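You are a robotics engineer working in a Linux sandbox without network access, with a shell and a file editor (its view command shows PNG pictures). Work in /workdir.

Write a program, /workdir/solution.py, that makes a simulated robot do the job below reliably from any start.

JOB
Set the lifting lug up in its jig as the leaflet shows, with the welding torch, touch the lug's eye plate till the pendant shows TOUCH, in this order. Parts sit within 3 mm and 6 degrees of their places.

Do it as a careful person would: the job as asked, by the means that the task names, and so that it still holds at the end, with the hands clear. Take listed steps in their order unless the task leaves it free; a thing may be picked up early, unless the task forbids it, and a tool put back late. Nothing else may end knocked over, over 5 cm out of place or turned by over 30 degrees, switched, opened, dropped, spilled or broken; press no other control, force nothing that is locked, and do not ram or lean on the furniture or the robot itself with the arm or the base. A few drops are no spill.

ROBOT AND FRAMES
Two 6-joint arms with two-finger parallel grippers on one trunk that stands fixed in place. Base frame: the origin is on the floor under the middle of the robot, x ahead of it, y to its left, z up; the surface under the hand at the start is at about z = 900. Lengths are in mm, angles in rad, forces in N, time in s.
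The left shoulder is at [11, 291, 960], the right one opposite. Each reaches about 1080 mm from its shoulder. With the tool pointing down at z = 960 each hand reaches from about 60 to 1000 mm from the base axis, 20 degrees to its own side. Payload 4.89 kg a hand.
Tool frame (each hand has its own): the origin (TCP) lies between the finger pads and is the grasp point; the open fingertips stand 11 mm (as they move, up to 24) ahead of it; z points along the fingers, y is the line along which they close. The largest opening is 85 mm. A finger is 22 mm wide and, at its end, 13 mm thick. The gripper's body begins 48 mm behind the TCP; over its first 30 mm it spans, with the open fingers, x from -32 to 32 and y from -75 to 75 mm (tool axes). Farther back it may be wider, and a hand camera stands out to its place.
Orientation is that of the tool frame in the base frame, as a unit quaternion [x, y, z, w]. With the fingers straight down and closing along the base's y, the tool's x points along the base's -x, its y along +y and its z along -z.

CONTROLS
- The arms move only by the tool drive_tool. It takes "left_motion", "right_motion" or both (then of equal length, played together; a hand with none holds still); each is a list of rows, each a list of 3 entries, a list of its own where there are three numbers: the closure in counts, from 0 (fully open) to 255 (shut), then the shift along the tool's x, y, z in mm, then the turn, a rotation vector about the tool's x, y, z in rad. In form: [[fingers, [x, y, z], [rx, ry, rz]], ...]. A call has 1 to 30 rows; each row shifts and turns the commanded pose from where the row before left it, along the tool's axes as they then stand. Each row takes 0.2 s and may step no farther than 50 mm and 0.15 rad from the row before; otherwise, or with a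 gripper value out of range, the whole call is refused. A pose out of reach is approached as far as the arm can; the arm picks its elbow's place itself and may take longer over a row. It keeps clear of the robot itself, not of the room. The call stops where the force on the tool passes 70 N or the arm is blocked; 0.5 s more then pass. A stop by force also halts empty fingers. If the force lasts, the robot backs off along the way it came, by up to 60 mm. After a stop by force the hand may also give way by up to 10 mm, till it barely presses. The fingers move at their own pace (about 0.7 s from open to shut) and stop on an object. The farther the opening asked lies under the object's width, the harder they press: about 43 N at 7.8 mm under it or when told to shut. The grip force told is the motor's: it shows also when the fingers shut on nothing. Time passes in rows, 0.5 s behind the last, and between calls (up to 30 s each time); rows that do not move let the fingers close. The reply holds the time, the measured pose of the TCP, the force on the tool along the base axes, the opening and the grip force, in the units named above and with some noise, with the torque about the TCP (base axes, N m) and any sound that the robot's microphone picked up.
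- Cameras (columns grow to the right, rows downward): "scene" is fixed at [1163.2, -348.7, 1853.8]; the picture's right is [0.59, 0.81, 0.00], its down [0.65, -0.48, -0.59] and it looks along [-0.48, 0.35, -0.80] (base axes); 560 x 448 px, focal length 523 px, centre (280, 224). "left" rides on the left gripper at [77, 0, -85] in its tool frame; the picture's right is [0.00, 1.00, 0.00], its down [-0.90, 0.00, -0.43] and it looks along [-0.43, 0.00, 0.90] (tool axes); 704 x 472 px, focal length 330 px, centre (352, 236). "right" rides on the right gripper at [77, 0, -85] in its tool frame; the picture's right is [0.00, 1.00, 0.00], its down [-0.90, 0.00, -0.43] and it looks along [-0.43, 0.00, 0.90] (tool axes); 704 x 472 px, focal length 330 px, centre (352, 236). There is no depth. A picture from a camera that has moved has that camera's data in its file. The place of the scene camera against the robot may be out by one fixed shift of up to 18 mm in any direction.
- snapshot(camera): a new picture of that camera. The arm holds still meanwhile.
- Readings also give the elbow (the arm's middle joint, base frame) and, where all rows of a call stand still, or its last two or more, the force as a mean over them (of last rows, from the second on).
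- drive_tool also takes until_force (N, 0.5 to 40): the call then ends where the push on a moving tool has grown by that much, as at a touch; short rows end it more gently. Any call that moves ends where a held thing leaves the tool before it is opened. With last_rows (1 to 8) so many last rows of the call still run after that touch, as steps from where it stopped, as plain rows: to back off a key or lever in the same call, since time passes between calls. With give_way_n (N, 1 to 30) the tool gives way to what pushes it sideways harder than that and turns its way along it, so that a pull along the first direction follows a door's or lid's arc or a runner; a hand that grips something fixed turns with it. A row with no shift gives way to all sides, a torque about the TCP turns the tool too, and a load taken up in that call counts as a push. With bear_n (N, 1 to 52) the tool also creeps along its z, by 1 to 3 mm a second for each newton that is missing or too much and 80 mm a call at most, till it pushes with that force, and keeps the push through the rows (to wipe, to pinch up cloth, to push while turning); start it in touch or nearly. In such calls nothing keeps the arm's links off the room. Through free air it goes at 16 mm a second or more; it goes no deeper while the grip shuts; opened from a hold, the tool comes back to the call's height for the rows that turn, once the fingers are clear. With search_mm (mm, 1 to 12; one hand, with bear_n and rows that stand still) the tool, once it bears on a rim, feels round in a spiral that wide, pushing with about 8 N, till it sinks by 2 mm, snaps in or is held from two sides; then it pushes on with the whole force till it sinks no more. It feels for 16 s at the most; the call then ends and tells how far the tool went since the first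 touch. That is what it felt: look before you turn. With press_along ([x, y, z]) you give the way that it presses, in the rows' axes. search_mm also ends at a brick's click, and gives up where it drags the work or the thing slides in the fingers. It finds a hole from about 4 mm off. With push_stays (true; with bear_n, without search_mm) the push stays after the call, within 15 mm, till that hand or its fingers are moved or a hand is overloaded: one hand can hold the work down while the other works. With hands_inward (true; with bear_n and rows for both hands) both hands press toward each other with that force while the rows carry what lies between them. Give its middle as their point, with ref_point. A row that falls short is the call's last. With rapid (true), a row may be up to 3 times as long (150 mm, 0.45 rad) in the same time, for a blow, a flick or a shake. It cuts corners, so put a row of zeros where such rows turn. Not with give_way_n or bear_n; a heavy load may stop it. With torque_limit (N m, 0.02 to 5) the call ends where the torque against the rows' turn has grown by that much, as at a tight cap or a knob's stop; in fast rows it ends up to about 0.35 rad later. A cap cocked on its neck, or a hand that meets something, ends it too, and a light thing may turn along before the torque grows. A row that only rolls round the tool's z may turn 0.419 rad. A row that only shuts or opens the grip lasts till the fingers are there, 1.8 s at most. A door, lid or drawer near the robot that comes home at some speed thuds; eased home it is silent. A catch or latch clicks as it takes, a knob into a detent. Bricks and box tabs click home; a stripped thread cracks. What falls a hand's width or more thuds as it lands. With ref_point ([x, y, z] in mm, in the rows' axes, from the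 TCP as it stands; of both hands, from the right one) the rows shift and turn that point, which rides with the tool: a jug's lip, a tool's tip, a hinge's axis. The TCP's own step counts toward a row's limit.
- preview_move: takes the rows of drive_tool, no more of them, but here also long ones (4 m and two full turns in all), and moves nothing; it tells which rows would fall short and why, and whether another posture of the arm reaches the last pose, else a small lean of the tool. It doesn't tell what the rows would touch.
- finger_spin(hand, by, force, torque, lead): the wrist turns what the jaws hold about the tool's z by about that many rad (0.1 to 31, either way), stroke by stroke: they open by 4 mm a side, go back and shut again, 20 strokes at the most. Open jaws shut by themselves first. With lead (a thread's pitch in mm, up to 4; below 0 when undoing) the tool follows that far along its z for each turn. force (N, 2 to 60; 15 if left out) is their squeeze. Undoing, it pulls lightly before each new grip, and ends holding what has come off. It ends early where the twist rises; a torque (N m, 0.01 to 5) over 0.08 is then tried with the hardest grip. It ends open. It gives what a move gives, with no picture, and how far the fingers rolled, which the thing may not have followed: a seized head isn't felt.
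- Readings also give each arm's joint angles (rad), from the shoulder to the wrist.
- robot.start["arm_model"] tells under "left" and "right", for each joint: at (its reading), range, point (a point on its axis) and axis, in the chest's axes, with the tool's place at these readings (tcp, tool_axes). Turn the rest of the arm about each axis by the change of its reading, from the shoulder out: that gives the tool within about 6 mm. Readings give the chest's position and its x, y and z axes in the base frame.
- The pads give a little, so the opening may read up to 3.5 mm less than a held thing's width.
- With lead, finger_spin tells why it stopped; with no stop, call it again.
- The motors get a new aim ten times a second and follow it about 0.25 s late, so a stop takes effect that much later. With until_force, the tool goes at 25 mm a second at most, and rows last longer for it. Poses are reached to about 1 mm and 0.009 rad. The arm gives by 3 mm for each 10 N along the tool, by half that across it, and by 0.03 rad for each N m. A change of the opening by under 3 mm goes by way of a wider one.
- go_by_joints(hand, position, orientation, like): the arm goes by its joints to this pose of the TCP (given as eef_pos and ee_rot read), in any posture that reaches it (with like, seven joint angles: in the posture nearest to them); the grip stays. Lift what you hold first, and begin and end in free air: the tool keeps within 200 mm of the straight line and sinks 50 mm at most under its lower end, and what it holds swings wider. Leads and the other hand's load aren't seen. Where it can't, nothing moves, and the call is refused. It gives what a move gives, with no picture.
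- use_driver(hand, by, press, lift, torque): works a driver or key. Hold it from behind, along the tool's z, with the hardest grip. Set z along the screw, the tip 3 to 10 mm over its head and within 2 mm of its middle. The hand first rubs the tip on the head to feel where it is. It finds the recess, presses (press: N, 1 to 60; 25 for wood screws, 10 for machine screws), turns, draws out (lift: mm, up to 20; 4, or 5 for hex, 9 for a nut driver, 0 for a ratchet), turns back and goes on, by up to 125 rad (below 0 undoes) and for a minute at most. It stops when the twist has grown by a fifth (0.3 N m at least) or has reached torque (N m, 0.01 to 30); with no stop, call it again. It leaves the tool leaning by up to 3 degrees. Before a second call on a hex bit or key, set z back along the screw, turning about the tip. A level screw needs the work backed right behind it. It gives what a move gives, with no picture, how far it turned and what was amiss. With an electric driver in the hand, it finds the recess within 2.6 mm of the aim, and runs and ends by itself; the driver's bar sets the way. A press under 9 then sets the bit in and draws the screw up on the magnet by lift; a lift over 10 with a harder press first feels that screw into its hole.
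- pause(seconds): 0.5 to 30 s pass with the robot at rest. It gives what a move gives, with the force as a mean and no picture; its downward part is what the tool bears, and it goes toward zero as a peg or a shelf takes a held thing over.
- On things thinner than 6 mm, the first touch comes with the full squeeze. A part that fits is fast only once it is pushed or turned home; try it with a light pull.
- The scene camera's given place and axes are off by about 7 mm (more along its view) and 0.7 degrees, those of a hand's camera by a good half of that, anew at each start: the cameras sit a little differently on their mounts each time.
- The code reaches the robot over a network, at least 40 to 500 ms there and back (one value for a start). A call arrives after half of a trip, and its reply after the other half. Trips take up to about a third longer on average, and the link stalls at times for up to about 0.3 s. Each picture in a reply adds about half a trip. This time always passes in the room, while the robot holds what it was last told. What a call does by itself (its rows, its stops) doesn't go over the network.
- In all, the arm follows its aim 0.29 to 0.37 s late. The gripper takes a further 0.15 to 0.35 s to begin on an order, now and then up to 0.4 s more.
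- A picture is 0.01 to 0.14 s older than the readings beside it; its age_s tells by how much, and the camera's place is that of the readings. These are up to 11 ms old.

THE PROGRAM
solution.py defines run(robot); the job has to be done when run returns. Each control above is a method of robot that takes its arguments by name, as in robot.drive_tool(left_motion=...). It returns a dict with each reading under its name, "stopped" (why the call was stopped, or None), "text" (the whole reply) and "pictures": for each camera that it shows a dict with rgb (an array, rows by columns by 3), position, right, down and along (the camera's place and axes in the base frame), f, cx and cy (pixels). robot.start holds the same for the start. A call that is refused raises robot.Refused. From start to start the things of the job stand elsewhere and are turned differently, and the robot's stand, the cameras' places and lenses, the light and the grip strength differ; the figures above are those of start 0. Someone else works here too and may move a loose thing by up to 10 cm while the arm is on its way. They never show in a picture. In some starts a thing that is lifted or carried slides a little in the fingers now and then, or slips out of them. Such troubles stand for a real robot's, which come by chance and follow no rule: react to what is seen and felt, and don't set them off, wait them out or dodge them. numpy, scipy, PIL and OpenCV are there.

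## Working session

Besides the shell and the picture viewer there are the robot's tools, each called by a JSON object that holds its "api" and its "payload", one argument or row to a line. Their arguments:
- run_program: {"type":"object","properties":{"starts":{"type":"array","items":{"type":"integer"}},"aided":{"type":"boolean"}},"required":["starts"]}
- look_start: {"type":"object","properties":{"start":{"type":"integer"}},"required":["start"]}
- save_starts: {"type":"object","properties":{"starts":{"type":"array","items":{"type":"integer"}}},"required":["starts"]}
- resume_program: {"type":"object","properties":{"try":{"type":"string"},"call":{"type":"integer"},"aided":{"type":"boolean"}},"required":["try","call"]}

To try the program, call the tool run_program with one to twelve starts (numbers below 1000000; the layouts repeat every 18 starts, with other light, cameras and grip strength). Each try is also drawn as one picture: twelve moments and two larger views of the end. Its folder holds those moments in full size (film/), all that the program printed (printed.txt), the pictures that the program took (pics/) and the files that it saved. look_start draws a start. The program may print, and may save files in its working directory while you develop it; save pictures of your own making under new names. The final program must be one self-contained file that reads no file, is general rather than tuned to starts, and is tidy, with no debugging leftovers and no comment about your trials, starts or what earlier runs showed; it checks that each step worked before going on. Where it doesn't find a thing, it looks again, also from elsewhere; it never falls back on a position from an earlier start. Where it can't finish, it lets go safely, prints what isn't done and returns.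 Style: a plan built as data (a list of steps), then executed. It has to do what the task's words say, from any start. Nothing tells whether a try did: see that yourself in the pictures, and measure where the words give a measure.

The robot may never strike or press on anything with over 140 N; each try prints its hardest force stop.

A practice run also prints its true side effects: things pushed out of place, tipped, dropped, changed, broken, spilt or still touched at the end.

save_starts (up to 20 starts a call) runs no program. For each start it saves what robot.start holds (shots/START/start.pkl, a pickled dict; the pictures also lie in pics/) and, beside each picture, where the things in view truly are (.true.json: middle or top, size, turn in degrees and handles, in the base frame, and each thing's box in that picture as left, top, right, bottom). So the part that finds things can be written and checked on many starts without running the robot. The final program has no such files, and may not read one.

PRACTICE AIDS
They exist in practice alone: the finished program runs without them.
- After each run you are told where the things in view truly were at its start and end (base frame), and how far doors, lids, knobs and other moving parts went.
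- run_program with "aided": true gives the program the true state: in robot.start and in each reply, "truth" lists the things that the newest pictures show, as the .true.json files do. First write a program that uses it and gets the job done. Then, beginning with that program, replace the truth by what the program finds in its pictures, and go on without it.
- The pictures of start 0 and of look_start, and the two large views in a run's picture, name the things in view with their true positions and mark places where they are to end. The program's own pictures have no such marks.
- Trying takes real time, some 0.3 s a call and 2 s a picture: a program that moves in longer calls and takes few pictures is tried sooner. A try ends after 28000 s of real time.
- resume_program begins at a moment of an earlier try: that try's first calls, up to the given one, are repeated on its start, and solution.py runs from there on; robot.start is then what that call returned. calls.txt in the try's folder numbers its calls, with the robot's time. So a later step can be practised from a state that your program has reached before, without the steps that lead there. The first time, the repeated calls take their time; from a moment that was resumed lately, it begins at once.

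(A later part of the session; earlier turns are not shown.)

```bash
cd /workdir; cat dev/lib1.py; cat dev/mk.sh; cat dev/exp_handover.py
```

```text
import numpy as np, cv2, pickle, json, os
from scipy.spatial.transform import Rotation as Rot
np.set_printoptions(precision=2,suppress=True,linewidth=150)
def Rz(a): return Rot.from_euler('z',a,degrees=True).as_matrix()
def Ry(a): return Rot.from_euler('y',a,degrees=True).as_matrix()
def Rx(a): return Rot.from_euler('x',a,degrees=True).as_matrix()
DOWN=np.diag([-1.,1.,-1.])
CAM=np.array([77.,0,-85])
def tip(w): return 11+np.sqrt(57.15**2-(w/2-5)**2)-43.1
def cnt(w): return int(np.clip(round((85-w)*3),0,255))
def ik(p,R,side=1):
    M=np.diag([1,side,1.]); p=M@p; R=M@R@M
    z=R[:,2]; w=p-242*z-[60,-420,960]
    q1=np.arctan2(w[1],w[0])-np.arcsin(134/np.hypot(*w[:2]))
    er=np.array([np.cos(q1),np.sin(q1),0]); el=np.array([-er[1],er[0],0])
    a=np.cross(z,el); a/=np.linalg.norm(a)
    u=w-100*a; r,h=u@er,u[2]; d=np.hypot(r,h)
    q3=np.arccos(np.clip((d*d-425**2-392**2)/(2*425*392),-1,1))
    q2=np.arctan2(r,h)-np.arctan2(392*np.sin(q3),425+392*np.cos(q3))
    q4=q2+q3+np.arctan2(a[2],a@er)
    q5=np.arccos(z@el); q6=np.arctan2(-a@R[:,1],-a@R[:,0])
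    return np.array([q1,q2,q3,q4,q5,q6]),d
class H:
    def __init__(s,robot):
        s.r=robot; s.last=dict(robot.start); s.grip={'left':0,'right':0}
        s.aim={h:s.pose(h) for h in s.grip}
        for h in s.grip:
            if s.last[h+'_grasp_force']>5: s.grip[h]=255
            else: s.grip[h]=cnt(s.last[h+'_width'])
    def pose(s,h='right'):
        return np.array(s.last[h+'_eef_pos'],float),Rot.from_quat(s.last[h+'_ee_rot']).as_matrix()
    def rows(s,h,p,R,step=45,turn=0.14,grip=None):
        p0,R0=s.aim[h]
        g=s.grip[h] if grip is None else grip
        rv=Rot.from_matrix(R0.T@R).as_rotvec()
        n=max(1,int(np.ceil(max(np.linalg.norm(p-p0)/step,np.linalg.norm(rv)/turn))))
        out=[];Rc=R0
        for i in range(n):
            out.append([g,(Rc.T@(p-p0)/n).tolist(),(rv/n).tolist()])
            Rc=Rc@Rot.from_rotvec(rv/n).as_matrix()
        return out
    def drive(s,h,rows,tag='',**k):
        r=s.r.drive_tool(**{h+'_motion':rows},**k); s.last.update(r); s.grip[h]=rows[-1][0]
        p,R=s.aim[h]
        for g,d,w in rows: p=p+R@d; R=R@Rot.from_rotvec(w).as_matrix()
        q,Q=s.pose(h)
        s.aim[h]=(q,Q) if r['stopped'] or k.get('bear_n') or k.get('give_way_n') or np.linalg.norm(q-p)>8 else (p,R)
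        if tag!='-': print(tag or h,q,'e',q-p,Rot.from_matrix(Q@R.T).as_rotvec(degrees=True),'F',r.get(h+'_mean force',r[h+'_contact_force']),'M',r[h+'_moment'],'w',r[h+'_width'],r[h+'_grasp_force'],r['stopped'] or '',r.get('sound',''))
        return r
    def move(s,p,R=None,h='right',step=45,turn=0.14,grip=None,still=2,tag='-',**k):
        p=np.array(p,float)
        if R is None: R=s.aim[h][1]
        rows=s.rows(h,p,R,step,turn,grip)
        rows+=[[rows[-1][0],[0,0,0],[0,0,0]]]*still
        while rows:
            r=s.drive(h,rows[:30],tag,**k); rows=rows[30:]
            if r['stopped']:
                if tag=='-': print('STOP',p,s.pose(h)[0],r['stopped'])
                break
        return r
    def by(s,d,**k): return s.move(s.aim[k.get('h','right')][0]+d,**k)
    def fingers(s,g,h='right',tag='grip'): return s.drive(h,[[g,[0,0,0],[0,0,0]]]*4,tag)
    def snap(s,name,h='right'):
        r=s.r.snapshot(camera=h); s.last.update(r)
        d=dict(r['pictures'][h]); d['truth']=r.get('truth'); d['pose']=s.pose('right'); d['w']=s.last['right_width']
        pickle.dump(d,open(name+'.pkl','wb')); cv2.imwrite(name+'.png',d['rgb'][:,:,::-1])
        return d
    def look(s,target,dist,yaw=0,pitch=0,name=None,h='right'):
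        R=Rz(yaw)@Ry(-pitch)@DOWN
        c=np.array(target)-dist*R@np.array([-0.43,0,0.903])
        s.move(c-R@CAM,R,h)
        if name: return s.snap(name,h)
#!/bin/bash
# usage: mk.sh < body
cat /workdir/dev/lib1.py > /workdir/solution.py
cat >> /workdir/solution.py <<'F'
def tool(yaw,lean=0,roll=0): return Rz(yaw)@Rx(-roll)@Ry(-lean)@DOWN
def T(d,n='welding torch'):
    t=[t for t in d['truth'] if t['name']==n]
    print('   ',n,[(x['centre'],x['yaw'],x['tilt'],x.get('handles'),x['foot_top_z']) for x in t]); return t[0] if t else None
F
cat >> /workdir/solution.py
import numpy as np, cv2, pickle, json, os
from scipy.spatial.transform import Rotation as Rot
np.set_printoptions(precision=2,suppress=True,linewidth=150)
def Rz(a): return Rot.from_euler('z',a,degrees=True).as_matrix()
def Ry(a): return Rot.from_euler('y',a,degrees=True).as_matrix()
def Rx(a): return Rot.from_euler('x',a,degrees=True).as_matrix()
DOWN=np.diag([-1.,1.,-1.])
CAM=np.array([77.,0,-85])
def tip(w): return 11+np.sqrt(57.15**2-(w/2-5)**2)-43.1
def cnt(w): return int(np.clip(round((85-w)*3),0,255))
def ik(p,R,side=1):
    M=np.diag([1,side,1.]); p=M@p; R=M@R@M
    z=R[:,2]; w=p-242*z-[60,-420,960]
    q1=np.arctan2(w[1],w[0])-np.arcsin(134/np.hypot(*w[:2]))
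    er=np.array([np.cos(q1),np.sin(q1),0]); el=np.array([-er[1],er[0],0])
    a=np.cross(z,el); a/=np.linalg.norm(a)
    u=w-100*a; r,h=u@er,u[2]; d=np.hypot(r,h)
    q3=np.arccos(np.clip((d*d-425**2-392**2)/(2*425*392),-1,1))
    q2=np.arctan2(r,h)-np.arctan2(392*np.sin(q3),425+392*np.cos(q3))
    q4=q2+q3+np.arctan2(a[2],a@er)
    q5=np.arccos(z@el); q6=np.arctan2(-a@R[:,1],-a@R[:,0])
    return np.array([q1,q2,q3,q4,q5,q6]),d
class H:
    def __init__(s,robot):
        s.r=robot; s.last=dict(robot.start); s.grip={'left':0,'right':0}
        s.aim={h:s.pose(h) for h in s.grip}
        for h in s.grip:
            if s.last[h+'_grasp_force']>5: s.grip[h]=255
            else: s.grip[h]=cnt(s.last[h+'_width'])
    def pose(s,h='right'):
        return np.array(s.last[h+'_eef_pos'],float),Rot.from_quat(s.last[h+'_ee_rot']).as_matrix()
    def rows(s,h,p,R,step=45,turn=0.14,grip=None):
        p0,R0=s.aim[h]
        g=s.grip[h] if grip is None else grip
        rv=Rot.from_matrix(R0.T@R).as_rotvec()
        n=max(1,int(np.ceil(max(np.linalg.norm(p-p0)/step,np.linalg.norm(rv)/turn))))
        out=[];Rc=R0
        for i in range(n):
            out.append([g,(Rc.T@(p-p0)/n).tolist(),(rv/n).tolist()])
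            Rc=Rc@Rot.from_rotvec(rv/n).as_matrix()
        return out
    def drive(s,h,rows,tag='',**k):
        r=s.r.drive_tool(**{h+'_motion':rows},**k); s.last.update(r); s.grip[h]=rows[-1][0]
        p,R=s.aim[h]
        for g,d,w in rows: p=p+R@d; R=R@Rot.from_rotvec(w).as_matrix()
        q,Q=s.pose(h)
        s.aim[h]=(q,Q) if r['stopped'] or k.get('bear_n') or k.get('give_way_n') or np.linalg.norm(q-p)>8 else (p,R)
        if tag!='-': print(tag or h,q,'e',q-p,Rot.from_matrix(Q@R.T).as_rotvec(degrees=True),'F',r.get(h+'_mean force',r[h+'_contact_force']),'M',r[h+'_moment'],'w',r[h+'_width'],r[h+'_grasp_force'],r['stopped'] or '',r.get('sound',''))
        return r
    def move(s,p,R=None,h='right',step=45,turn=0.14,grip=None,still=2,tag='-',**k):
        p=np.array(p,float)
        if R is None: R=s.aim[h][1]
        rows=s.rows(h,p,R,step,turn,grip)
        rows+=[[rows[-1][0],[0,0,0],[0,0,0]]]*still
        while rows:
            r=s.drive(h,rows[:30],tag,**k); rows=rows[30:]
            if r['stopped']:
                if tag=='-': print('STOP',p,s.pose(h)[0],r['stopped'])
                break
        return r
    def by(s,d,**k): return s.move(s.aim[k.get('h','right')][0]+d,**k)
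    def fingers(s,g,h='right',tag='grip'): return s.drive(h,[[g,[0,0,0],[0,0,0]]]*4,tag)
    def snap(s,name,h='right'):
        r=s.r.snapshot(camera=h); s.last.update(r)
        d=dict(r['pictures'][h]); d['truth']=r.get('truth'); d['pose']=s.pose('right'); d['w']=s.last['right_width']
        pickle.dump(d,open(name+'.pkl','wb')); cv2.imwrite(name+'.png',d['rgb'][:,:,::-1])
        return d
    def look(s,target,dist,yaw=0,pitch=0,name=None,h='right'):
        R=Rz(yaw)@Ry(-pitch)@DOWN
        c=np.array(target)-dist*R@np.array([-0.43,0,0.903])
        s.move(c-R@CAM,R,h)
        if name: return s.snap(name,h)
def tool(yaw,lean=0,roll=0): return Rz(yaw)@Rx(-roll)@Ry(-lean)@DOWN
def T(d,n='welding torch'):
    t=[t for t in d['truth'] if t['name']==n]
    print('   ',n,[(x['centre'],x['yaw'],x['tilt'],x.get('handles'),x['foot_top_z']) for x in t]); return t[0] if t else None
def frame(P,A,roll=0):
    d=A-P; return Rz(np.degrees(np.arctan2(d[1],d[0])))@Ry(np.degrees(np.arctan2(-d[2],np.hypot(*d[:2]))))@Rx(-roll)
def torch(d):
    t=T(d); n=T(d,'torch nozzle'); g=T(d,'torch trigger')
    Hp=np.array(t['handles'][0]); return Hp,n and np.array(n['centre'])
def run(robot):
    h=H(robot); O=np.array([100,100,0.]); H0=np.array([950,229,917.])
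    h.move([650,-100,1120],tool(100),grip=cnt(40)); h.move([450,300,1350],tool(30),h='left'); h.move(O+[650,130,1300],h='left',tag='wait')
    R0=tool(38,30); P=H0+Rz(73)@[-163,10,0]; G=P-R0[:,2]*(tip(17)-11); A=H0+Rz(73)@[195,-55,-27]
    h.move(G+[-60,-30,100],R0); h.move(G-R0[:,2]*50); h.move(G,until_force=10); h.by(G-h.pose()[0],until_force=10); h.fingers(255)
    for p,ro in [((740,-40,960),0),((670,-50,1030),0),((580,-50,1090),5),((460,-20,1110),10)]:
        F=frame(O+p,A,ro); R=F@Rz(-73)@R0
        h.move(O+p-R[:,2]*13,R,step=12,turn=.05,still=3,tag='go')
    h.snap('h0'); t=T(h.snap('s0','scene')); Hp=np.array(t['handles'][0])
    p,R=h.pose(); bend=p+R[:,2]*13; F=frame(bend-F[:,1]*10,Hp,10); print('F',F[:,0])
    Rl=F@Rx(10)@Ry(-5)@DOWN; Gl=Hp+F[:,0]*25-Rl[:,2]*5
    print(ik(Gl,Rl,-1),ik(Gl-Rl[:,2]*70,tool(30),-1))
    h.move(Gl-Rl[:,2]*60,Rl,h='left',tag='pre'); h.snap('l0','left')
    h.move(Gl,h='left',until_force=6,tag='down'); h.snap('l1','left'); h.fingers(255,'left'); print(h.last['right_contact_force'])
    if h.last['left_width']<20: return
    h.fingers(cnt(60)); print('left',h.last['left_contact_force'],h.last['left_moment']); h.move(p-R[:,2]*70); h.snap('h1'); T(h.snap('s1','scene')); h.snap('l2','left')
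    h.look(O+[425,15,1000],230,70,25); 
    rel=F.T@Rl; F=Rz(30)@Rx(-32); Rl=F@rel
    h.move(O+[425,15,1035]+F@[258,-80.5,0]-Rl[:,2]*5,Rl,h='left',step=12,turn=.05,still=3,tag='over'); d=h.snap('h2'); T(d); T(d,'torch nozzle'); T(h.snap('s2','scene'))
```

```bash
cd /workdir; cat dev/cal0.py dev/cal1.py dev/meas.py dev/mont.py dev/arm.py; cat solution.py | tail -60
```

```text
import sys,pickle,numpy as np,cv2,glob
from scipy.spatial.transform import Rotation as Rot
from scipy.optimize import least_squares
from scipy.ndimage import map_coordinates, gaussian_filter
def cam(d,x=np.zeros(8)):
    R=np.array([d['right'],d['down'],d['along']],float).T
    u,_,vt=np.linalg.svd(R); R=u@vt
    return np.array(d['position'])+R@x[:3], R@Rot.from_rotvec(x[3:6]).as_matrix(), d['f']*(1+x[6]), x[7]
def proj(d,P,x=np.zeros(8)):
    c,R,f,k=cam(d,x); q=(P-c)@R; n=q[...,:2]/q[...,2:]
    n=n*(1+k*(n**2).sum(-1,keepdims=True))
    return n*f+[d['cx']-.5,d['cy']-.5]
def rect(d,x0,x1,y0,y1,s,z=900,x=np.zeros(8)):
    X,Y=np.meshgrid(np.arange(x0,x1,s),np.arange(y0,y1,s),indexing='ij')
    uv=proj(d,np.stack([X,Y,np.full_like(X,z)],-1).astype(float),x).astype(np.float32)
    return cv2.remap(d['rgb'],uv[...,0],uv[...,1],cv2.INTER_CUBIC)
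if __name__=='__main__':
    for n in ['jig0','board']:
        d=pickle.load(open(f'runs/003_start2/{n}.pkl','rb'))
        print({k:v for k,v in d.items() if k not in('rgb','truth')})
        p,R=d['pose']; c,Rc,_,_=cam(d); print(R.T@(c-p), R.T@Rc)
    print(d['truth'][:2])
    im=rect(d,400,800,-500,100,0.5)
    for i in range(0,800,100): im[i,:,1]=255
    for i in range(0,1200,100): im[:,i,1]=255
    cv2.imwrite('/tmp/r.png',im[...,::-1])
import sys; sys.path.insert(0,'dev')
from cal0 import *
def holes(d,x=np.zeros(8)):
    g=d['rgb'].astype(np.float32).mean(2)
    c,R,f,k=cam(d,x)
    ctr=c+R[:,2]*(900-c[2])/R[2,2]
    x0,y0=ctr[0]-300,ctr[1]-330
    im=rect(d,x0,x0+600,y0,y0+660,1.0,900,x).astype(np.float32).mean(2)
    L=np.log(im+10)
    out=[]
    for r in (4,8):
        yy,xx=np.mgrid[-14:15,-14:15]; rr=np.hypot(xx,yy)
        inn=(rr<r-0.5).astype(np.float32); ring=((rr>r+1.5)&(rr<r+4.5)).astype(np.float32)
        mi=cv2.filter2D(L,-1,inn/inn.sum()); mo=cv2.filter2D(L,-1,ring/ring.sum())
        sd=np.sqrt(np.maximum(cv2.filter2D(L*L,-1,ring/ring.sum())-mo*mo,0))
        sc=mo-mi-3*sd
        pk=np.argwhere((sc==cv2.dilate(sc,np.ones((15,15))))&(sc>0.2))
        for i,j in pk:
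            C=np.array([x0+i,y0+j,900.]); a=np.linspace(0,2*np.pi,32,endpoint=False); u=np.stack([np.cos(a),np.sin(a),0*a],1)
            rad=r
            for it in range(3):
                t=np.linspace(-2.5,2.5,41)
                uv=proj(d,C+u[:,None]*(rad+t)[None,:,None],x)
                if uv.min()<1 or uv[...,0].max()>702 or uv[...,1].max()>470: break
                pr=map_coordinates(g,[uv[...,1],uv[...,0]],order=1)
                gr=np.gradient(gaussian_filter(pr,(0,2)),axis=1); m=gr.argmax(1); w=np.clip(gr-0.6*gr.max(1,keepdims=True),0,None)*(abs(np.arange(41)-m[:,None])<10)+1e-9
                e=rad+(w*t).sum(1)/w.sum(1)
                A=np.c_[u[:,:2],np.ones(32)]; s=np.linalg.lstsq(A,e,rcond=None)[0]; res=(A@s-e).std()
                C[:2]+=s[:2]; rad=s[2]
            else:
                if res<0.2 and abs(rad-r)<1 and np.linalg.norm(C-c)<420: out.append((*proj(d,C,x),r,rad,res,*C[:2]))
    return np.array(out).reshape(-1,7)
def ground(d,uv,x,z=900):
    c,R,f,k=cam(d,x); n=(uv-[d['cx']-.5,d['cy']-.5])/f
    m=n.copy()
    for _ in range(5): m=n/(1+k*(m**2).sum(-1,keepdims=True))
    v=np.c_[m,np.ones(len(m))]@R.T
    return c+v*((z-c[2])/v[:,2])[:,None]
def calib(ds,free,verbose=True):
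    Hs=[holes(d) for d in ds]
    ph=np.angle(np.exp(2j*np.pi*Hs[0][np.argsort(np.linalg.norm(Hs[0][:,5:7]-ds[0]['position'][:2],axis=1))[:6],5:7]/50).sum(0))*50/2/np.pi
    c0=np.array(ds[0]['position'][:2]); org=ph+50*np.round((c0-ph)/50)
    x=np.zeros(15); x[8:10]=org; x[12]=0.8
    def G(x,ij):
        p=np.c_[ij*(50+x[12]),np.zeros(len(ij))]
        return Rot.from_rotvec([x[13],x[14],x[11]]).apply(p)+[x[8],x[9],900+x[10]]
    for it in range(3):
        IJ=[np.round((ground(d,h[:,:2],x)[:,:2]-x[8:10])/(50+x[12])) for d,h in zip(ds,Hs)]
        def res(y):
            xx=x.copy(); xx[free]=y
            return np.concatenate([(proj(d,G(xx,ij),xx)-h[:,:2]).ravel() for d,h,ij in zip(ds,Hs,IJ)])
        s=least_squares(res,x[free],loss='cauchy',f_scale=[3,1,.5][it],x_scale='jac'); x[free]=s.x
    np.set_printoptions(precision=3,suppress=True,linewidth=150)
    if verbose:
      print('t',x[:3],'rot',np.degrees(x[3:6]),'f',x[6].round(4),'k',x[7].round(4),'org',x[8:11],'yaw',np.degrees(x[[13,14,11]]),'pitch',x[12].round(3))
      for d,h,ij in zip(ds,Hs,IJ):
        r=proj(d,G(x,ij),x)-h[:,:2]; ok=np.linalg.norm(r,axis=1)<3
        print(len(h),ok.sum(),r[ok].mean(0),r[ok].std(0),'rad',np.median(h[h[:,2]==4,3]).round(2),np.median(h[h[:,2]==8,3]).round(2))
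    return x
if __name__=='__main__':
    ds=[pickle.load(open(f'runs/003_start2/{n}.pkl','rb')) for n in 'board gus0 gus1 eye1 eye0 eye2 pad jig0 jig1 jig2 pend'.split()]
    calib(ds,[0,1,2,3,4,5,8,9,10,11])
    calib(ds,[0,1,2,3,4,5,6,7,8,9,10,11])
    calib(ds,list(range(15)))
import sys; sys.path.insert(0,'dev')
from cal1 import *
def plane(d,x,o,u,v,ur,vr,s=0.125,tick=10,label=''):
    o,u,v=map(lambda a:np.array(a,float),(o,u,v))
    U,V=np.meshgrid(np.arange(*ur,s),np.arange(vr[1],vr[0],-s))
    uv=proj(d,o+U[...,None]*u+V[...,None]*v,x).astype(np.float32)
    im=cv2.remap(d['rgb'],uv[...,0],uv[...,1],cv2.INTER_CUBIC)
    im=(255*(im/255.)**0.75).astype(np.uint8); ov=im.copy()
    for a in range(int(np.ceil(ur[0]/tick))*tick,int(ur[1]),tick):
        i=int(round((a-ur[0])/s)); ov[:,i]=(0,255,0); cv2.putText(im,str(a),(i+2,12),0,0.4,(255,0,255)); cv2.putText(ov,str(a),(i+2,12),0,0.4,(255,0,255))
    for a in range(int(np.ceil(vr[0]/tick))*tick,int(vr[1]),tick):
        i=min(int(round((vr[1]-a)/s)),len(im)-1); ov[i]=(0,255,0); cv2.putText(im,str(a),(2,i-2),0,0.4,(255,0,255)); cv2.putText(ov,str(a),(2,i-2),0,0.4,(255,0,255))
    return cv2.addWeighted(im,0.65,ov,0.35,0)
def sheet(ims,cols,f):
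    h=max(i.shape[0] for i in ims); w=max(i.shape[1] for i in ims)
    W=np.zeros((h*((len(ims)+cols-1)//cols),w*cols,3),np.uint8)
    for k,i in enumerate(ims): W[k//cols*h:k//cols*h+i.shape[0],k%cols*w:k%cols*w+i.shape[1]]=i
    cv2.imwrite(f,W[...,::-1])
def L(run,n): return pickle.load(open(glob.glob(f'runs/{run:03d}_*/{n}.pkl')[0],'rb'))
def tri(obs,x):
    A=np.zeros((3,3));b=np.zeros(3)
    for d,uv in obs:
        c,R,f,k=cam(d,x); v=R@np.array([(uv[0]-d['cx']+.5)/f,(uv[1]-d['cy']+.5)/f,1]); v/=np.linalg.norm(v)
        M=np.eye(3)-np.outer(v,v); A+=M; b+=M@c
    return np.linalg.solve(A,b)
import sys
from PIL import Image, ImageDraw
out=sys.argv[1]; cols=int(sys.argv[2]); fs=sys.argv[3:]
ims=[Image.open(f).convert('RGB') for f in fs]
w=max(i.width for i in ims); h=max(i.height for i in ims)
W=Image.new('RGB',(w*cols,h*((len(ims)+cols-1)//cols)))
for i,im in enumerate(ims):
    ImageDraw.Draw(im).text((3,3),fs[i][-30:],fill=(0,255,0))
    W.paste(im,((i%cols)*w,(i//cols)*h))
W.save(out)
import sys; sys.path.insert(0,'dev')
from lib1 import *
def spheres(p,R,side):
    q,d=ik(p,R,side); M=np.diag([1,side,1.]); B=np.array([60,-420,960.])
    er=np.array([np.cos(q[0]),np.sin(q[0]),0]); el=np.array([-er[1],er[0],0]); up=np.array([0,0,1.])
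    E=B+425*(np.sin(q[1])*er+np.cos(q[1])*up); W=E+392*(np.sin(q[1]+q[2])*er+np.cos(q[1]+q[2])*up)
    z=M@R[:,2]; C=M@p-242*z; a=(C-W-134*el)/100
    S=[]
    def seg(u,v,r,n=8): S.extend([np.r_[M@(u+(v-u)*t),r] for t in np.linspace(0,1,n)])
    seg(B+138*el,E+138*el,56); seg(E,E+150*el,62,4); seg(E+7*el,W+7*el,44,14); seg(W-10*el,W+134*el,45,5); seg(W+134*el-20*a,C,45,5); seg(C-25*z,C+150*z,43)
    for t,r in (([80,0,-99],28),([-44,0,-108],28),([0,55,-50],22),([0,-55,-50],22),([0,55,-80],22),([0,-55,-80],22),([0,0,-60],32),([0,0,-10],25)): S.append(np.r_[p+R@t,r])
    return np.array(S),q,d
def leaf(S,off):
    P=S[:,:3]-np.r_[off,0]-[339,145,900]; e=np.array([191,0,265.])/326.7
    s=np.clip(P@e,0,326.7); y=np.clip(P[:,1],0,420); D=P-s[:,None]*e-y[:,None]*[0,1,0]
    c=np.linalg.norm(D,axis=1)-S[:,3]; return c.min(),c.argmin()
def gap(S,T): return (np.linalg.norm(S[:,None,:3]-T[None,:,:3],axis=2)-S[:,None,3]-T[None,:,3]).min()
def tool(yaw,lean=0,roll=0): return Rz(yaw)@Rx(-roll)@Ry(-lean)@DOWN
OFFS=[(0,0),(150,100),(150,0),(100,100),(50,50),(150,50),(100,150),(50,0),(50,100),(0,150),(0,100)]
if __name__=='__main__':
  for u0,pitch,beta in [(30,0,0),(30,-10,0),(30,0,10),(30,-10,10),(30,10,10),(30,10,20),(10,0,10)]:
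    rel=lambda F,rho: F@Rx(beta)@Ry(-pitch)@DOWN
    out=[]
    for off in OFFS:
        O=np.r_[off,0]
        F=Rz(36)@Ry(22); bend=O+[520,-50,1100]; Fr=F@Rx(-15)
        Rr=Fr@Rz(-73)@tool(38,28); Sr,qr,dr=spheres(bend-13*Rr[:,2],Rr,1)
        Hd=bend+Fr@[163+u0,-10,0]; Rl=rel(Fr,0); Sl,ql,dl=spheres(Hd-10*Rl[:,2],Rl,-1)
        r=[dl,leaf(Sl,off)[0],leaf(Sr,off)[0],gap(Sl,Sr)]
        cs=[];ds=[]
        for tp in ([386,-27,994],[420,49,994],[454,9,994],[391,20,994]):
            F=Rz(30)@Ry(5)@Rx(-50); Hd=O+tp+F@[233+u0,-80.5,0]; Rl=rel(F,0); S,q,d=spheres(Hd-10*Rl[:,2],Rl,-1); cs.append(leaf(S,off)[0]); ds.append(d)
        out.append(r+[min(cs),max(ds),np.degrees(q[5])])
    out=np.array(out); print(u0,pitch,beta,'hand d',out[:,0].max().round(),'leafL',out[:,1].min().round(),'leafR',out[:,2].min().round(),'gap',out[:,3].min().round(),'touch leaf',out[:,4].round(),'d',out[:,5].max().round(),'q6',out[:,6].min().round())
        g=s.grip[h] if grip is None else grip
        rv=Rot.from_matrix(R0.T@R).as_rotvec()
        n=max(1,int(np.ceil(max(np.linalg.norm(p-p0)/step,np.linalg.norm(rv)/turn))))
        out=[];Rc=R0
        for i in range(n):
            out.append([g,(Rc.T@(p-p0)/n).tolist(),(rv/n).tolist()])
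            Rc=Rc@Rot.from_rotvec(rv/n).as_matrix()
        return out
    def drive(s,h,rows,tag='',**k):
        r=s.r.drive_tool(**{h+'_motion':rows},**k); s.last.update(r); s.grip[h]=rows[-1][0]
        p,R=s.aim[h]
        for g,d,w in rows: p=p+R@d; R=R@Rot.from_rotvec(w).as_matrix()
        q,Q=s.pose(h)
        s.aim[h]=(q,Q) if r['stopped'] or k.get('bear_n') or k.get('give_way_n') or np.linalg.norm(q-p)>8 else (p,R)
        if tag!='-': print(tag or h,q,'e',q-p,Rot.from_matrix(Q@R.T).as_rotvec(degrees=True),'F',r.get(h+'_mean force',r[h+'_contact_force']),'M',r[h+'_moment'],'w',r[h+'_width'],r[h+'_grasp_force'],r['stopped'] or '',r.get('sound',''))
        return r
    def move(s,p,R=None,h='right',step=45,turn=0.14,grip=None,still=2,tag='-',**k):
        p=np.array(p,float)
        if R is None: R=s.aim[h][1]
        rows=s.rows(h,p,R,step,turn,grip)
        rows+=[[rows[-1][0],[0,0,0],[0,0,0]]]*still
        while rows:
            r=s.drive(h,rows[:30],tag,**k); rows=rows[30:]
            if r['stopped']:
                if tag=='-': print('STOP',p,s.pose(h)[0],r['stopped'])
                break
        return r
    def by(s,d,**k): return s.move(s.aim[k.get('h','right')][0]+d,**k)
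    def fingers(s,g,h='right',tag='grip'): return s.drive(h,[[g,[0,0,0],[0,0,0]]]*4,tag)
    def snap(s,name,h='right'):
        r=s.r.snapshot(camera=h); s.last.update(r)
        d=dict(r['pictures'][h]); d['truth']=r.get('truth'); d['pose']=s.pose('right'); d['w']=s.last['right_width']
        pickle.dump(d,open(name+'.pkl','wb')); cv2.imwrite(name+'.png',d['rgb'][:,:,::-1])
        return d
    def look(s,target,dist,yaw=0,pitch=0,name=None,h='right'):
        R=Rz(yaw)@Ry(-pitch)@DOWN
        c=np.array(target)-dist*R@np.array([-0.43,0,0.903])
        s.move(c-R@CAM,R,h)
        if name: return s.snap(name,h)
def tool(yaw,lean=0,roll=0): return Rz(yaw)@Rx(-roll)@Ry(-lean)@DOWN
def T(d,n='welding torch'):
    t=[t for t in d['truth'] if t['name']==n]
    print('   ',n,[(x['centre'],x['yaw'],x['tilt'],x.get('handles'),x['foot_top_z']) for x in t]); return t[0] if t else None
def run(robot):
    h=H(robot); K={}
    def view(name,t,dist,yaw,tilt):
        R=tool(yaw,tilt-13); c=np.array(t,float)-dist*R@np.array([-0.225,0,0.974])
        y0=np.degrees(np.arctan2(*(-h.aim['right'][1][1::-1,0])))
        if abs(y0-yaw)>170: h.move(h.aim['right'][0],tool((y0+yaw)/2))
        h.move(c-R@CAM,R); d=h.snap(name); os.remove(name+'.png')
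        for t in d['truth']: K[t['name']]=t
    p=h.aim['left'][0]; h.move([p[0],p[1],1350],h='left'); h.move([330,560,1350],tool(0),h='left')
    p=h.aim['right'][0]; h.move([p[0],p[1],max(p[2],1280)])
    h.snap('scene','scene')
    view('s1',[500,-120,900],480,0,0); view('s2',[800,-50,900],480,20,20); view('s3',[500,230,900],500,90,30)
    J=np.array(K['lug jig']['centre']); J[2]=920; B=np.array(K['parts board']['centre']); P=K['slotted pad']['centre']
    view('j1',J,230,90,15); view('j2',J,230,-30,20)
    view('b1',B,280,0,0); view('p1',P,220,-100,25); view('p2',P,220,20,20)
    N=np.array(K['welding torch']['handles'][0])+Rz(73)@[-170,25,0]
    view('t1',N,230,30,30); view('l1',K['control pendant']['centre'],230,0,10)
```

```bash
cd /workdir; ls runs/020_start18 runs/020_start18/pics | head -40; cat > dev/ds.py <<'E'
import sys,pickle,glob,numpy as np,cv2
STARTS=[18,19,20,24,25,27,28,29,30,31,32,34]
def D(s,n,run=20): return pickle.load(open(f'/workdir/runs/{run:03d}_start{s}/{n}.pkl','rb'))
def sheet(ims,cols,f,scale=1):
    if scale!=1: ims=[cv2.resize(i,None,fx=scale,fy=scale,interpolation=cv2.INTER_AREA if scale<1 else cv2.INTER_CUBIC) for i in ims]
    h=max(i.shape[0] for i in ims); w=max(i.shape[1] for i in ims)
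    W=np.zeros((h*((len(ims)+cols-1)//cols),w*cols,3),np.uint8)
    for k,i in enumerate(ims): W[k//cols*h:k//cols*h+i.shape[0],k%cols*w:k%cols*w+i.shape[1]]=i if i.ndim==3 else i[...,None]
    cv2.imwrite(f,W[...,::-1])
E
python3 - <<'E'
import sys; sys.path.insert(0,'dev')
from ds import *
sheet([D(18,n)['rgb'] for n in 'scene s1 s2 s3 j1 j2 b1 p1 p2 t1 l1'.split()],3,'/tmp/a.png',0.8)
sheet([D(s,'s1')['rgb'] for s in STARTS],3,'/tmp/b.png',0.8)
for t in D(18,'scene')['truth']: print(t)
E
```

```text
runs/020_start18:
b1.pkl
calls.txt
film
film.png
j1.pkl
j2.pkl
l1.pkl
p1.pkl
p2.pkl
pics
printed.txt
s1.pkl
s2.pkl
s3.pkl
scene.pkl
scene.png
solution.py
t1.pkl

runs/020_start18/pics:
000_left.json
000_left.png
000_right.json
000_right.png
000_scene.json
000_scene.png
005_scene.json
005_scene.png
007_right.json
007_right.png
009_right.json
009_right.png
012_right.json
012_right.png
014_right.json
014_right.png
017_right.json
017_right.png
019_right.json
{'name': 'lug jig', 'centre': [435.0, 15.0, 946.0], 'size': [160.0, 130.0, 92.0], 'yaw': -90.0, 'tilt': 0, 'foot_top_z': [900.0, 992.0]}
{'name': 'slotted pad', 'centre': [390.0, -227.0, 918.0], 'size': [100.0, 56.0, 8.0], 'yaw': -76.0, 'tilt': 6, 'foot_top_z': [908.0, 928.0]}
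{'name': 'eye plate', 'centre': [483.0, -305.0, 949.0], 'size': [52.0, 6.0, 78.0], 'yaw': -90.0, 'tilt': 0, 'foot_top_z': [910.0, 987.0]}
{'name': 'gusset', 'centre': [483.0, -152.0, 929.0], 'size': [23.0, 5.0, 38.0], 'yaw': 0.0, 'tilt': 0, 'foot_top_z': [910.0, 948.0]}
{'name': 'gusset', 'centre': [483.0, -212.0, 929.0], 'size': [23.0, 5.0, 38.0], 'yaw': 0.0, 'tilt': 0, 'foot_top_z': [910.0, 948.0]}
{'name': 'locating pin', 'centre': [411.0, -314.0, 930.0], 'size': [28.0, 28.0, 100.0], 'yaw': -90.0, 'tilt': 90, 'foot_top_z': [915.0, 945.0]}
{'name': 'welding torch', 'centre': [804.0, 88.0, 917.0], 'size': [212.0, 34.0, 301.0], 'yaw': 118.0, 'tilt': 90, 'foot_top_z': [900.0, 934.0], 'handles': [[850.0, 129.0, 917.0]]}
{'name': 'arc enable button', 'centre': [582.0, -324.0, 961.0], 'handles': [[582.0, -324.0, 964.0]], 'moves': 'slides', 'axis': [0.0, 0.0, -1.0], 'now': -0.0, 'shut_open': [0.0, 2.0]}
{'name': 'clear button', 'centre': [583.0, -359.0, 963.0], 'handles': [[583.0, -359.0, 967.0]], 'moves': 'slides', 'axis': [0.0, 0.0, -1.0], 'now': -0.0, 'shut_open': [0.0, 2.0]}
{'name': 'voltage trim knob', 'centre': [622.0, -314.0, 971.0], 'handles': [[622.0, -314.0, 975.0]], 'moves': 'turns', 'axis': [0.0, 0.0, -1.0], 'pivot': [622.0, -314.0, 960.0], 'now': -0.0, 'shut_open': [-90.0, 90.0]}
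{'name': 'gas test button', 'centre': [585.0, -394.0, 961.0], 'handles': [[585.0, -394.0, 964.0]], 'moves': 'slides', 'axis': [0.0, 0.0, -1.0], 'now': -0.0, 'shut_open': [0.0, 2.0]}
{'name': 'wire jog button', 'centre': [586.0, -429.0, 961.0], 'handles': [[586.0, -429.0, 964.0]], 'moves': 'slides', 'axis': [0.0, 0.0, -1.0], 'now': -0.0, 'shut_open': [0.0, 2.0]}
{'name': 'pendant power switch', 'centre': [662.0, -314.0, 964.0], 'handles': [[662.0, -315.0, 967.0]], 'moves': 'turns', 'axis': [1.0, 0.03, 0.0], 'pivot': [662.0, -314.0, 962.0], 'now': 12.0, 'shut_open': [-12.0, 12.0]}
{'name': 'jog direction switch', 'centre': [627.0, -430.0, 964.0], 'handles': [[627.0, -430.0, 967.0]], 'moves': 'turns', 'axis': [1.0, 0.03, 0.0], 'pivot': [627.0, -431.0, 962.0], 'now': -12.0, 'shut_open': [-12.0, 12.0]}
{'name': 'emergency stop button', 'centre': [662.0, -429.0, 979.0], 'handles': [[662.0, -429.0, 983.0]], 'moves': 'slides', 'axis': [0.0, 0.0, -1.0], 'now': 0.0, 'shut_open': [0.0, 5.0]}
{'name': 'parts board', 'centre': [435.0, -250.0, 915.0], 'size': [260.0, 170.0, 31.0], 'yaw': -90.0, 'tilt': 0, 'foot_top_z': [900.0, 931.0]}
```

View /tmp/a.png

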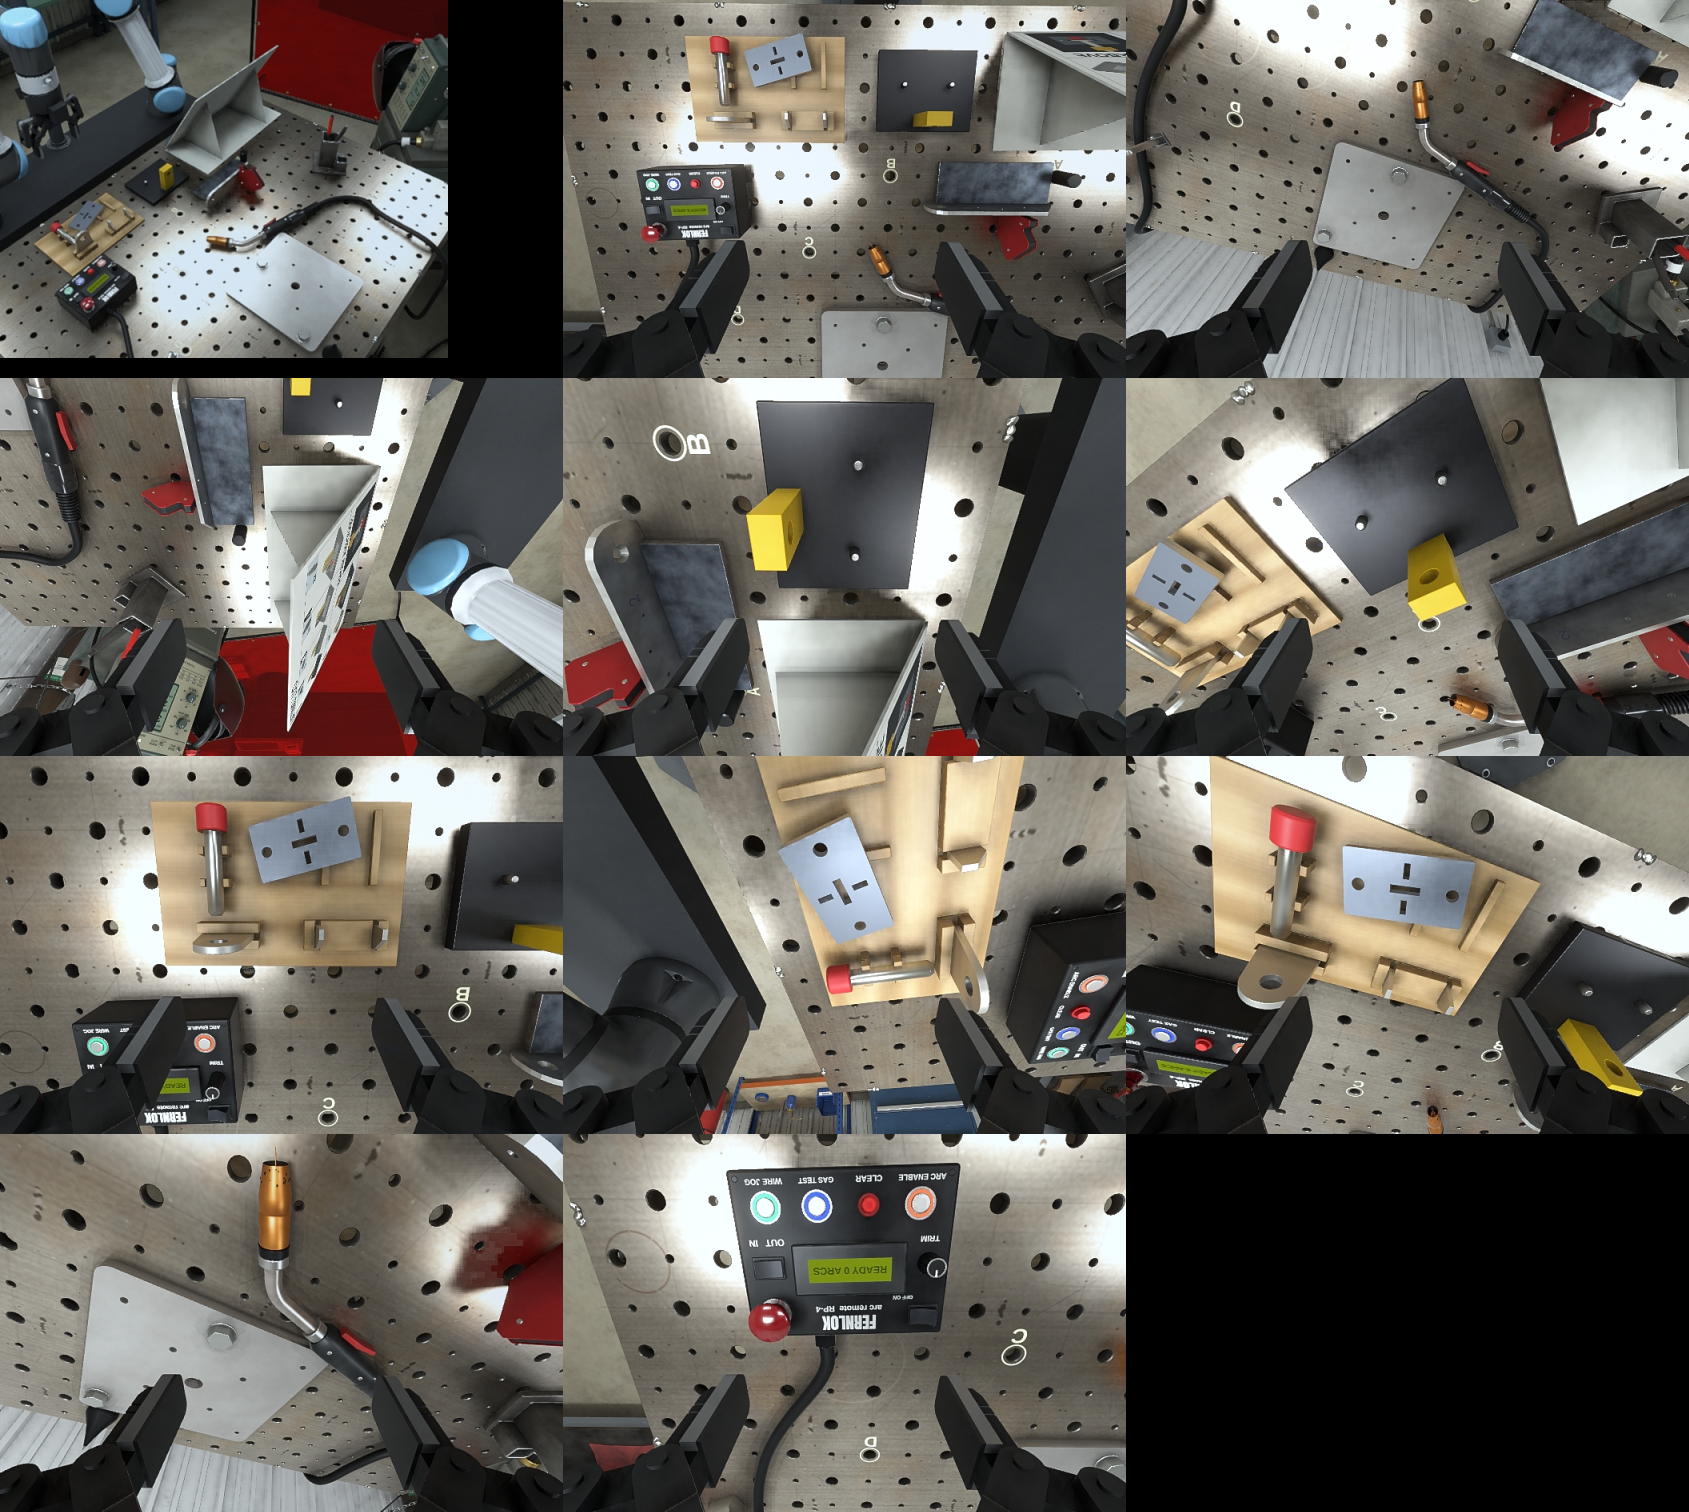

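View /tmp/b.png

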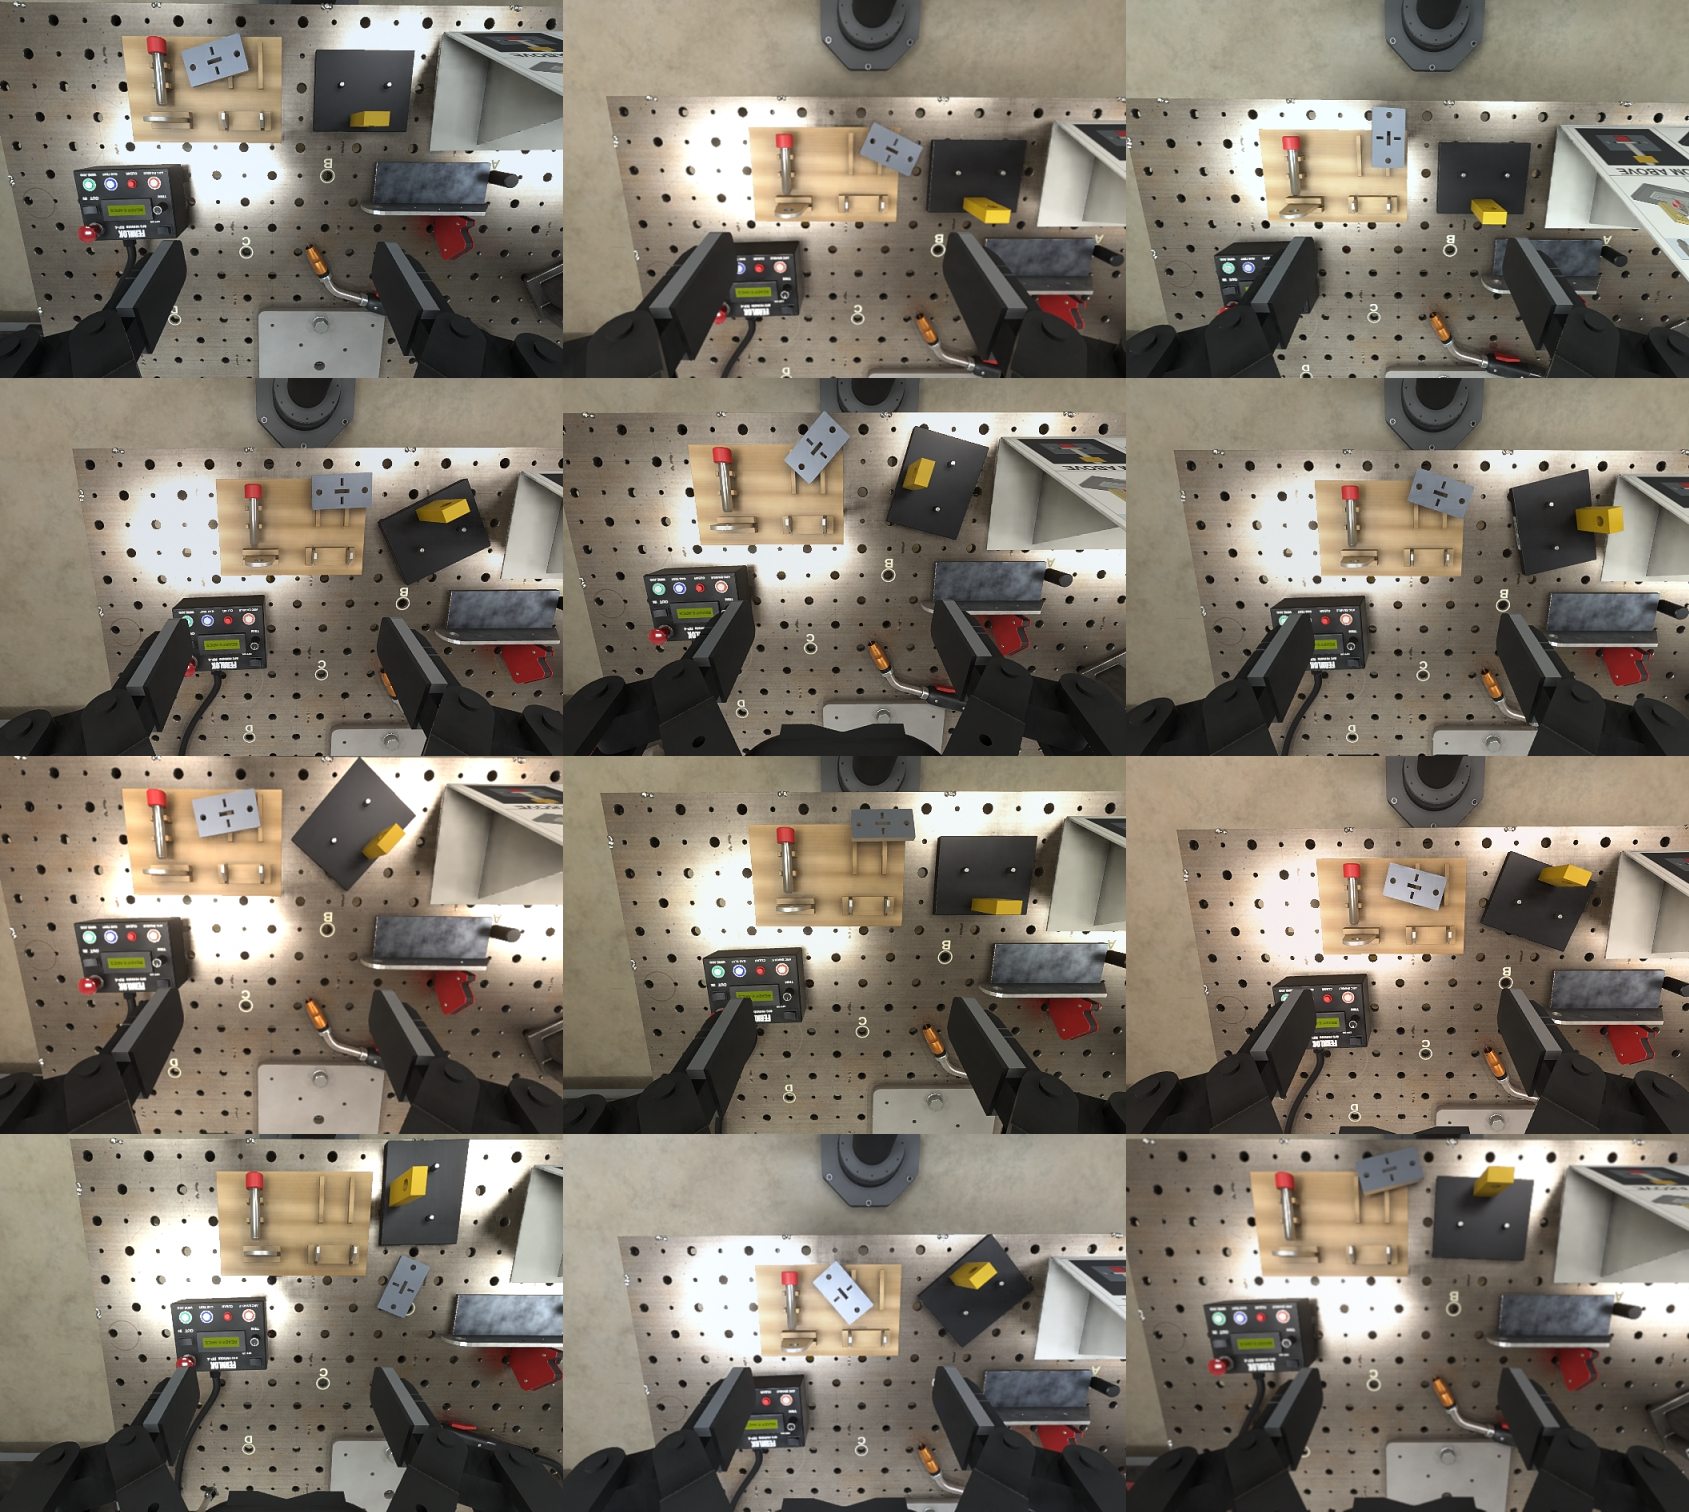

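```bash
cd /workdir; python3 - <<'E'
import sys,json; sys.path.insert(0,'dev')
from ds import *
for s in STARTS:
    seen={}
    for n in 'scene s1 s2 s3 j1 j2 b1 p1 p2 t1 l1'.split():
        for t in D(s,n)['truth']:
            if t['name'] in('lug jig','slotted pad','parts board','locating pin','welding torch','eye plate'):
                v=(tuple(t['centre']),t['yaw'],t['tilt'])
                if not seen.get(t['name']) or seen[t['name']][-1][1]!=v: seen.setdefault(t['name'],[]).append((n,v))
    ref=[t for t in json.load(open(f'shots/{s%18}/pics/'+[f for f in __import__("os").listdir(f"shots/{s%18}/pics") if "scene.true" in f][0])) ] 
    if isinstance(ref,dict): ref=ref['truth']
    print(s,'f',D(s,'s1')['f'],'pad',seen['slotted pad'],'jig',seen['lug jig'],{k:v for k,v in seen.items() if len(v)>1})
    try: print('    base',[(t['centre'],t['yaw'],t['tilt']) for t in ref if t['name'] in('slotted pad','lug jig')])
    except Exception as e: print(ref[:2])
E
```

```text
18 f 329.6 pad [('scene', ((390.0, -227.0, 918.0), -76.0, 6))] jig [('scene', ((435.0, 15.0, 946.0), -90.0, 0))] {}
['time_s', 'things']
19 f 329.6 pad [('scene', ((538.0, -36.0, 917.0), 65.0, 13))] jig [('scene', ((585.0, 115.0, 946.0), -90.0, 0))] {}
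['time_s', 'things']
20 f 329.6 pad [('scene', ((514.0, -153.0, 920.0), 179.0, 14))] jig [('scene', ((585.0, 15.0, 946.0), -90.0, 0))] {}
['time_s', 'things']
24 f 329.6 pad [('scene', ((472.0, -17.0, 920.0), 92.0, 0))] jig [('scene', ((545.0, 154.0, 946.0), 117.0, 0))] {}
['time_s', 'things']
25 f 329.6 pad [('scene', ((410.0, -163.0, 920.0), -43.0, 0))] jig [('scene', ((467.0, 39.0, 946.0), 165.0, 0))] {}
['time_s', 'things']
27 f 329.6 pad [('scene', ((473.0, -64.0, 920.0), -108.0, 0))] jig [('scene', ((525.0, 140.0, 946.0), 14.0, 0))] {}
['time_s', 'things']
28 f 329.6 pad [('scene', ((390.0, -208.0, 920.0), 100.0, 0))] jig [('scene', ((408.0, -3.0, 946.0), -41.0, 0))] {}
['time_s', 'things']
29 f 329.6 pad [('scene', ((404.0, -60.0, 918.0), -89.0, 30))] jig [('scene', ((485.0, 115.0, 946.0), -90.0, 0))] {}
['time_s', 'things']
30 f 329.6 pad [('scene', ((498.0, -111.0, 920.0), -105.0, 8))] jig [('scene', ((528.0, 105.0, 946.0), 71.0, 0))] {}
['time_s', 'things']
31 f 329.6 pad [('scene', ((540.0, 99.0, 904.0), 158.0, 0))] jig [('scene', ((386.0, 113.0, 946.0), -179.0, 0))] {}
['time_s', 'things']
32 f 329.6 pad [('scene', ((550.0, -124.0, 918.0), 41.0, 7))] jig [('scene', ((552.0, 113.0, 946.0), 132.0, 0))] {}
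['time_s', 'things']
34 f 329.6 pad [('scene', ((352.0, -150.0, 918.0), -75.0, 20))] jig [('scene', ((425.0, 4.0, 946.0), 88.0, 0))] {}
['time_s', 'things']
```

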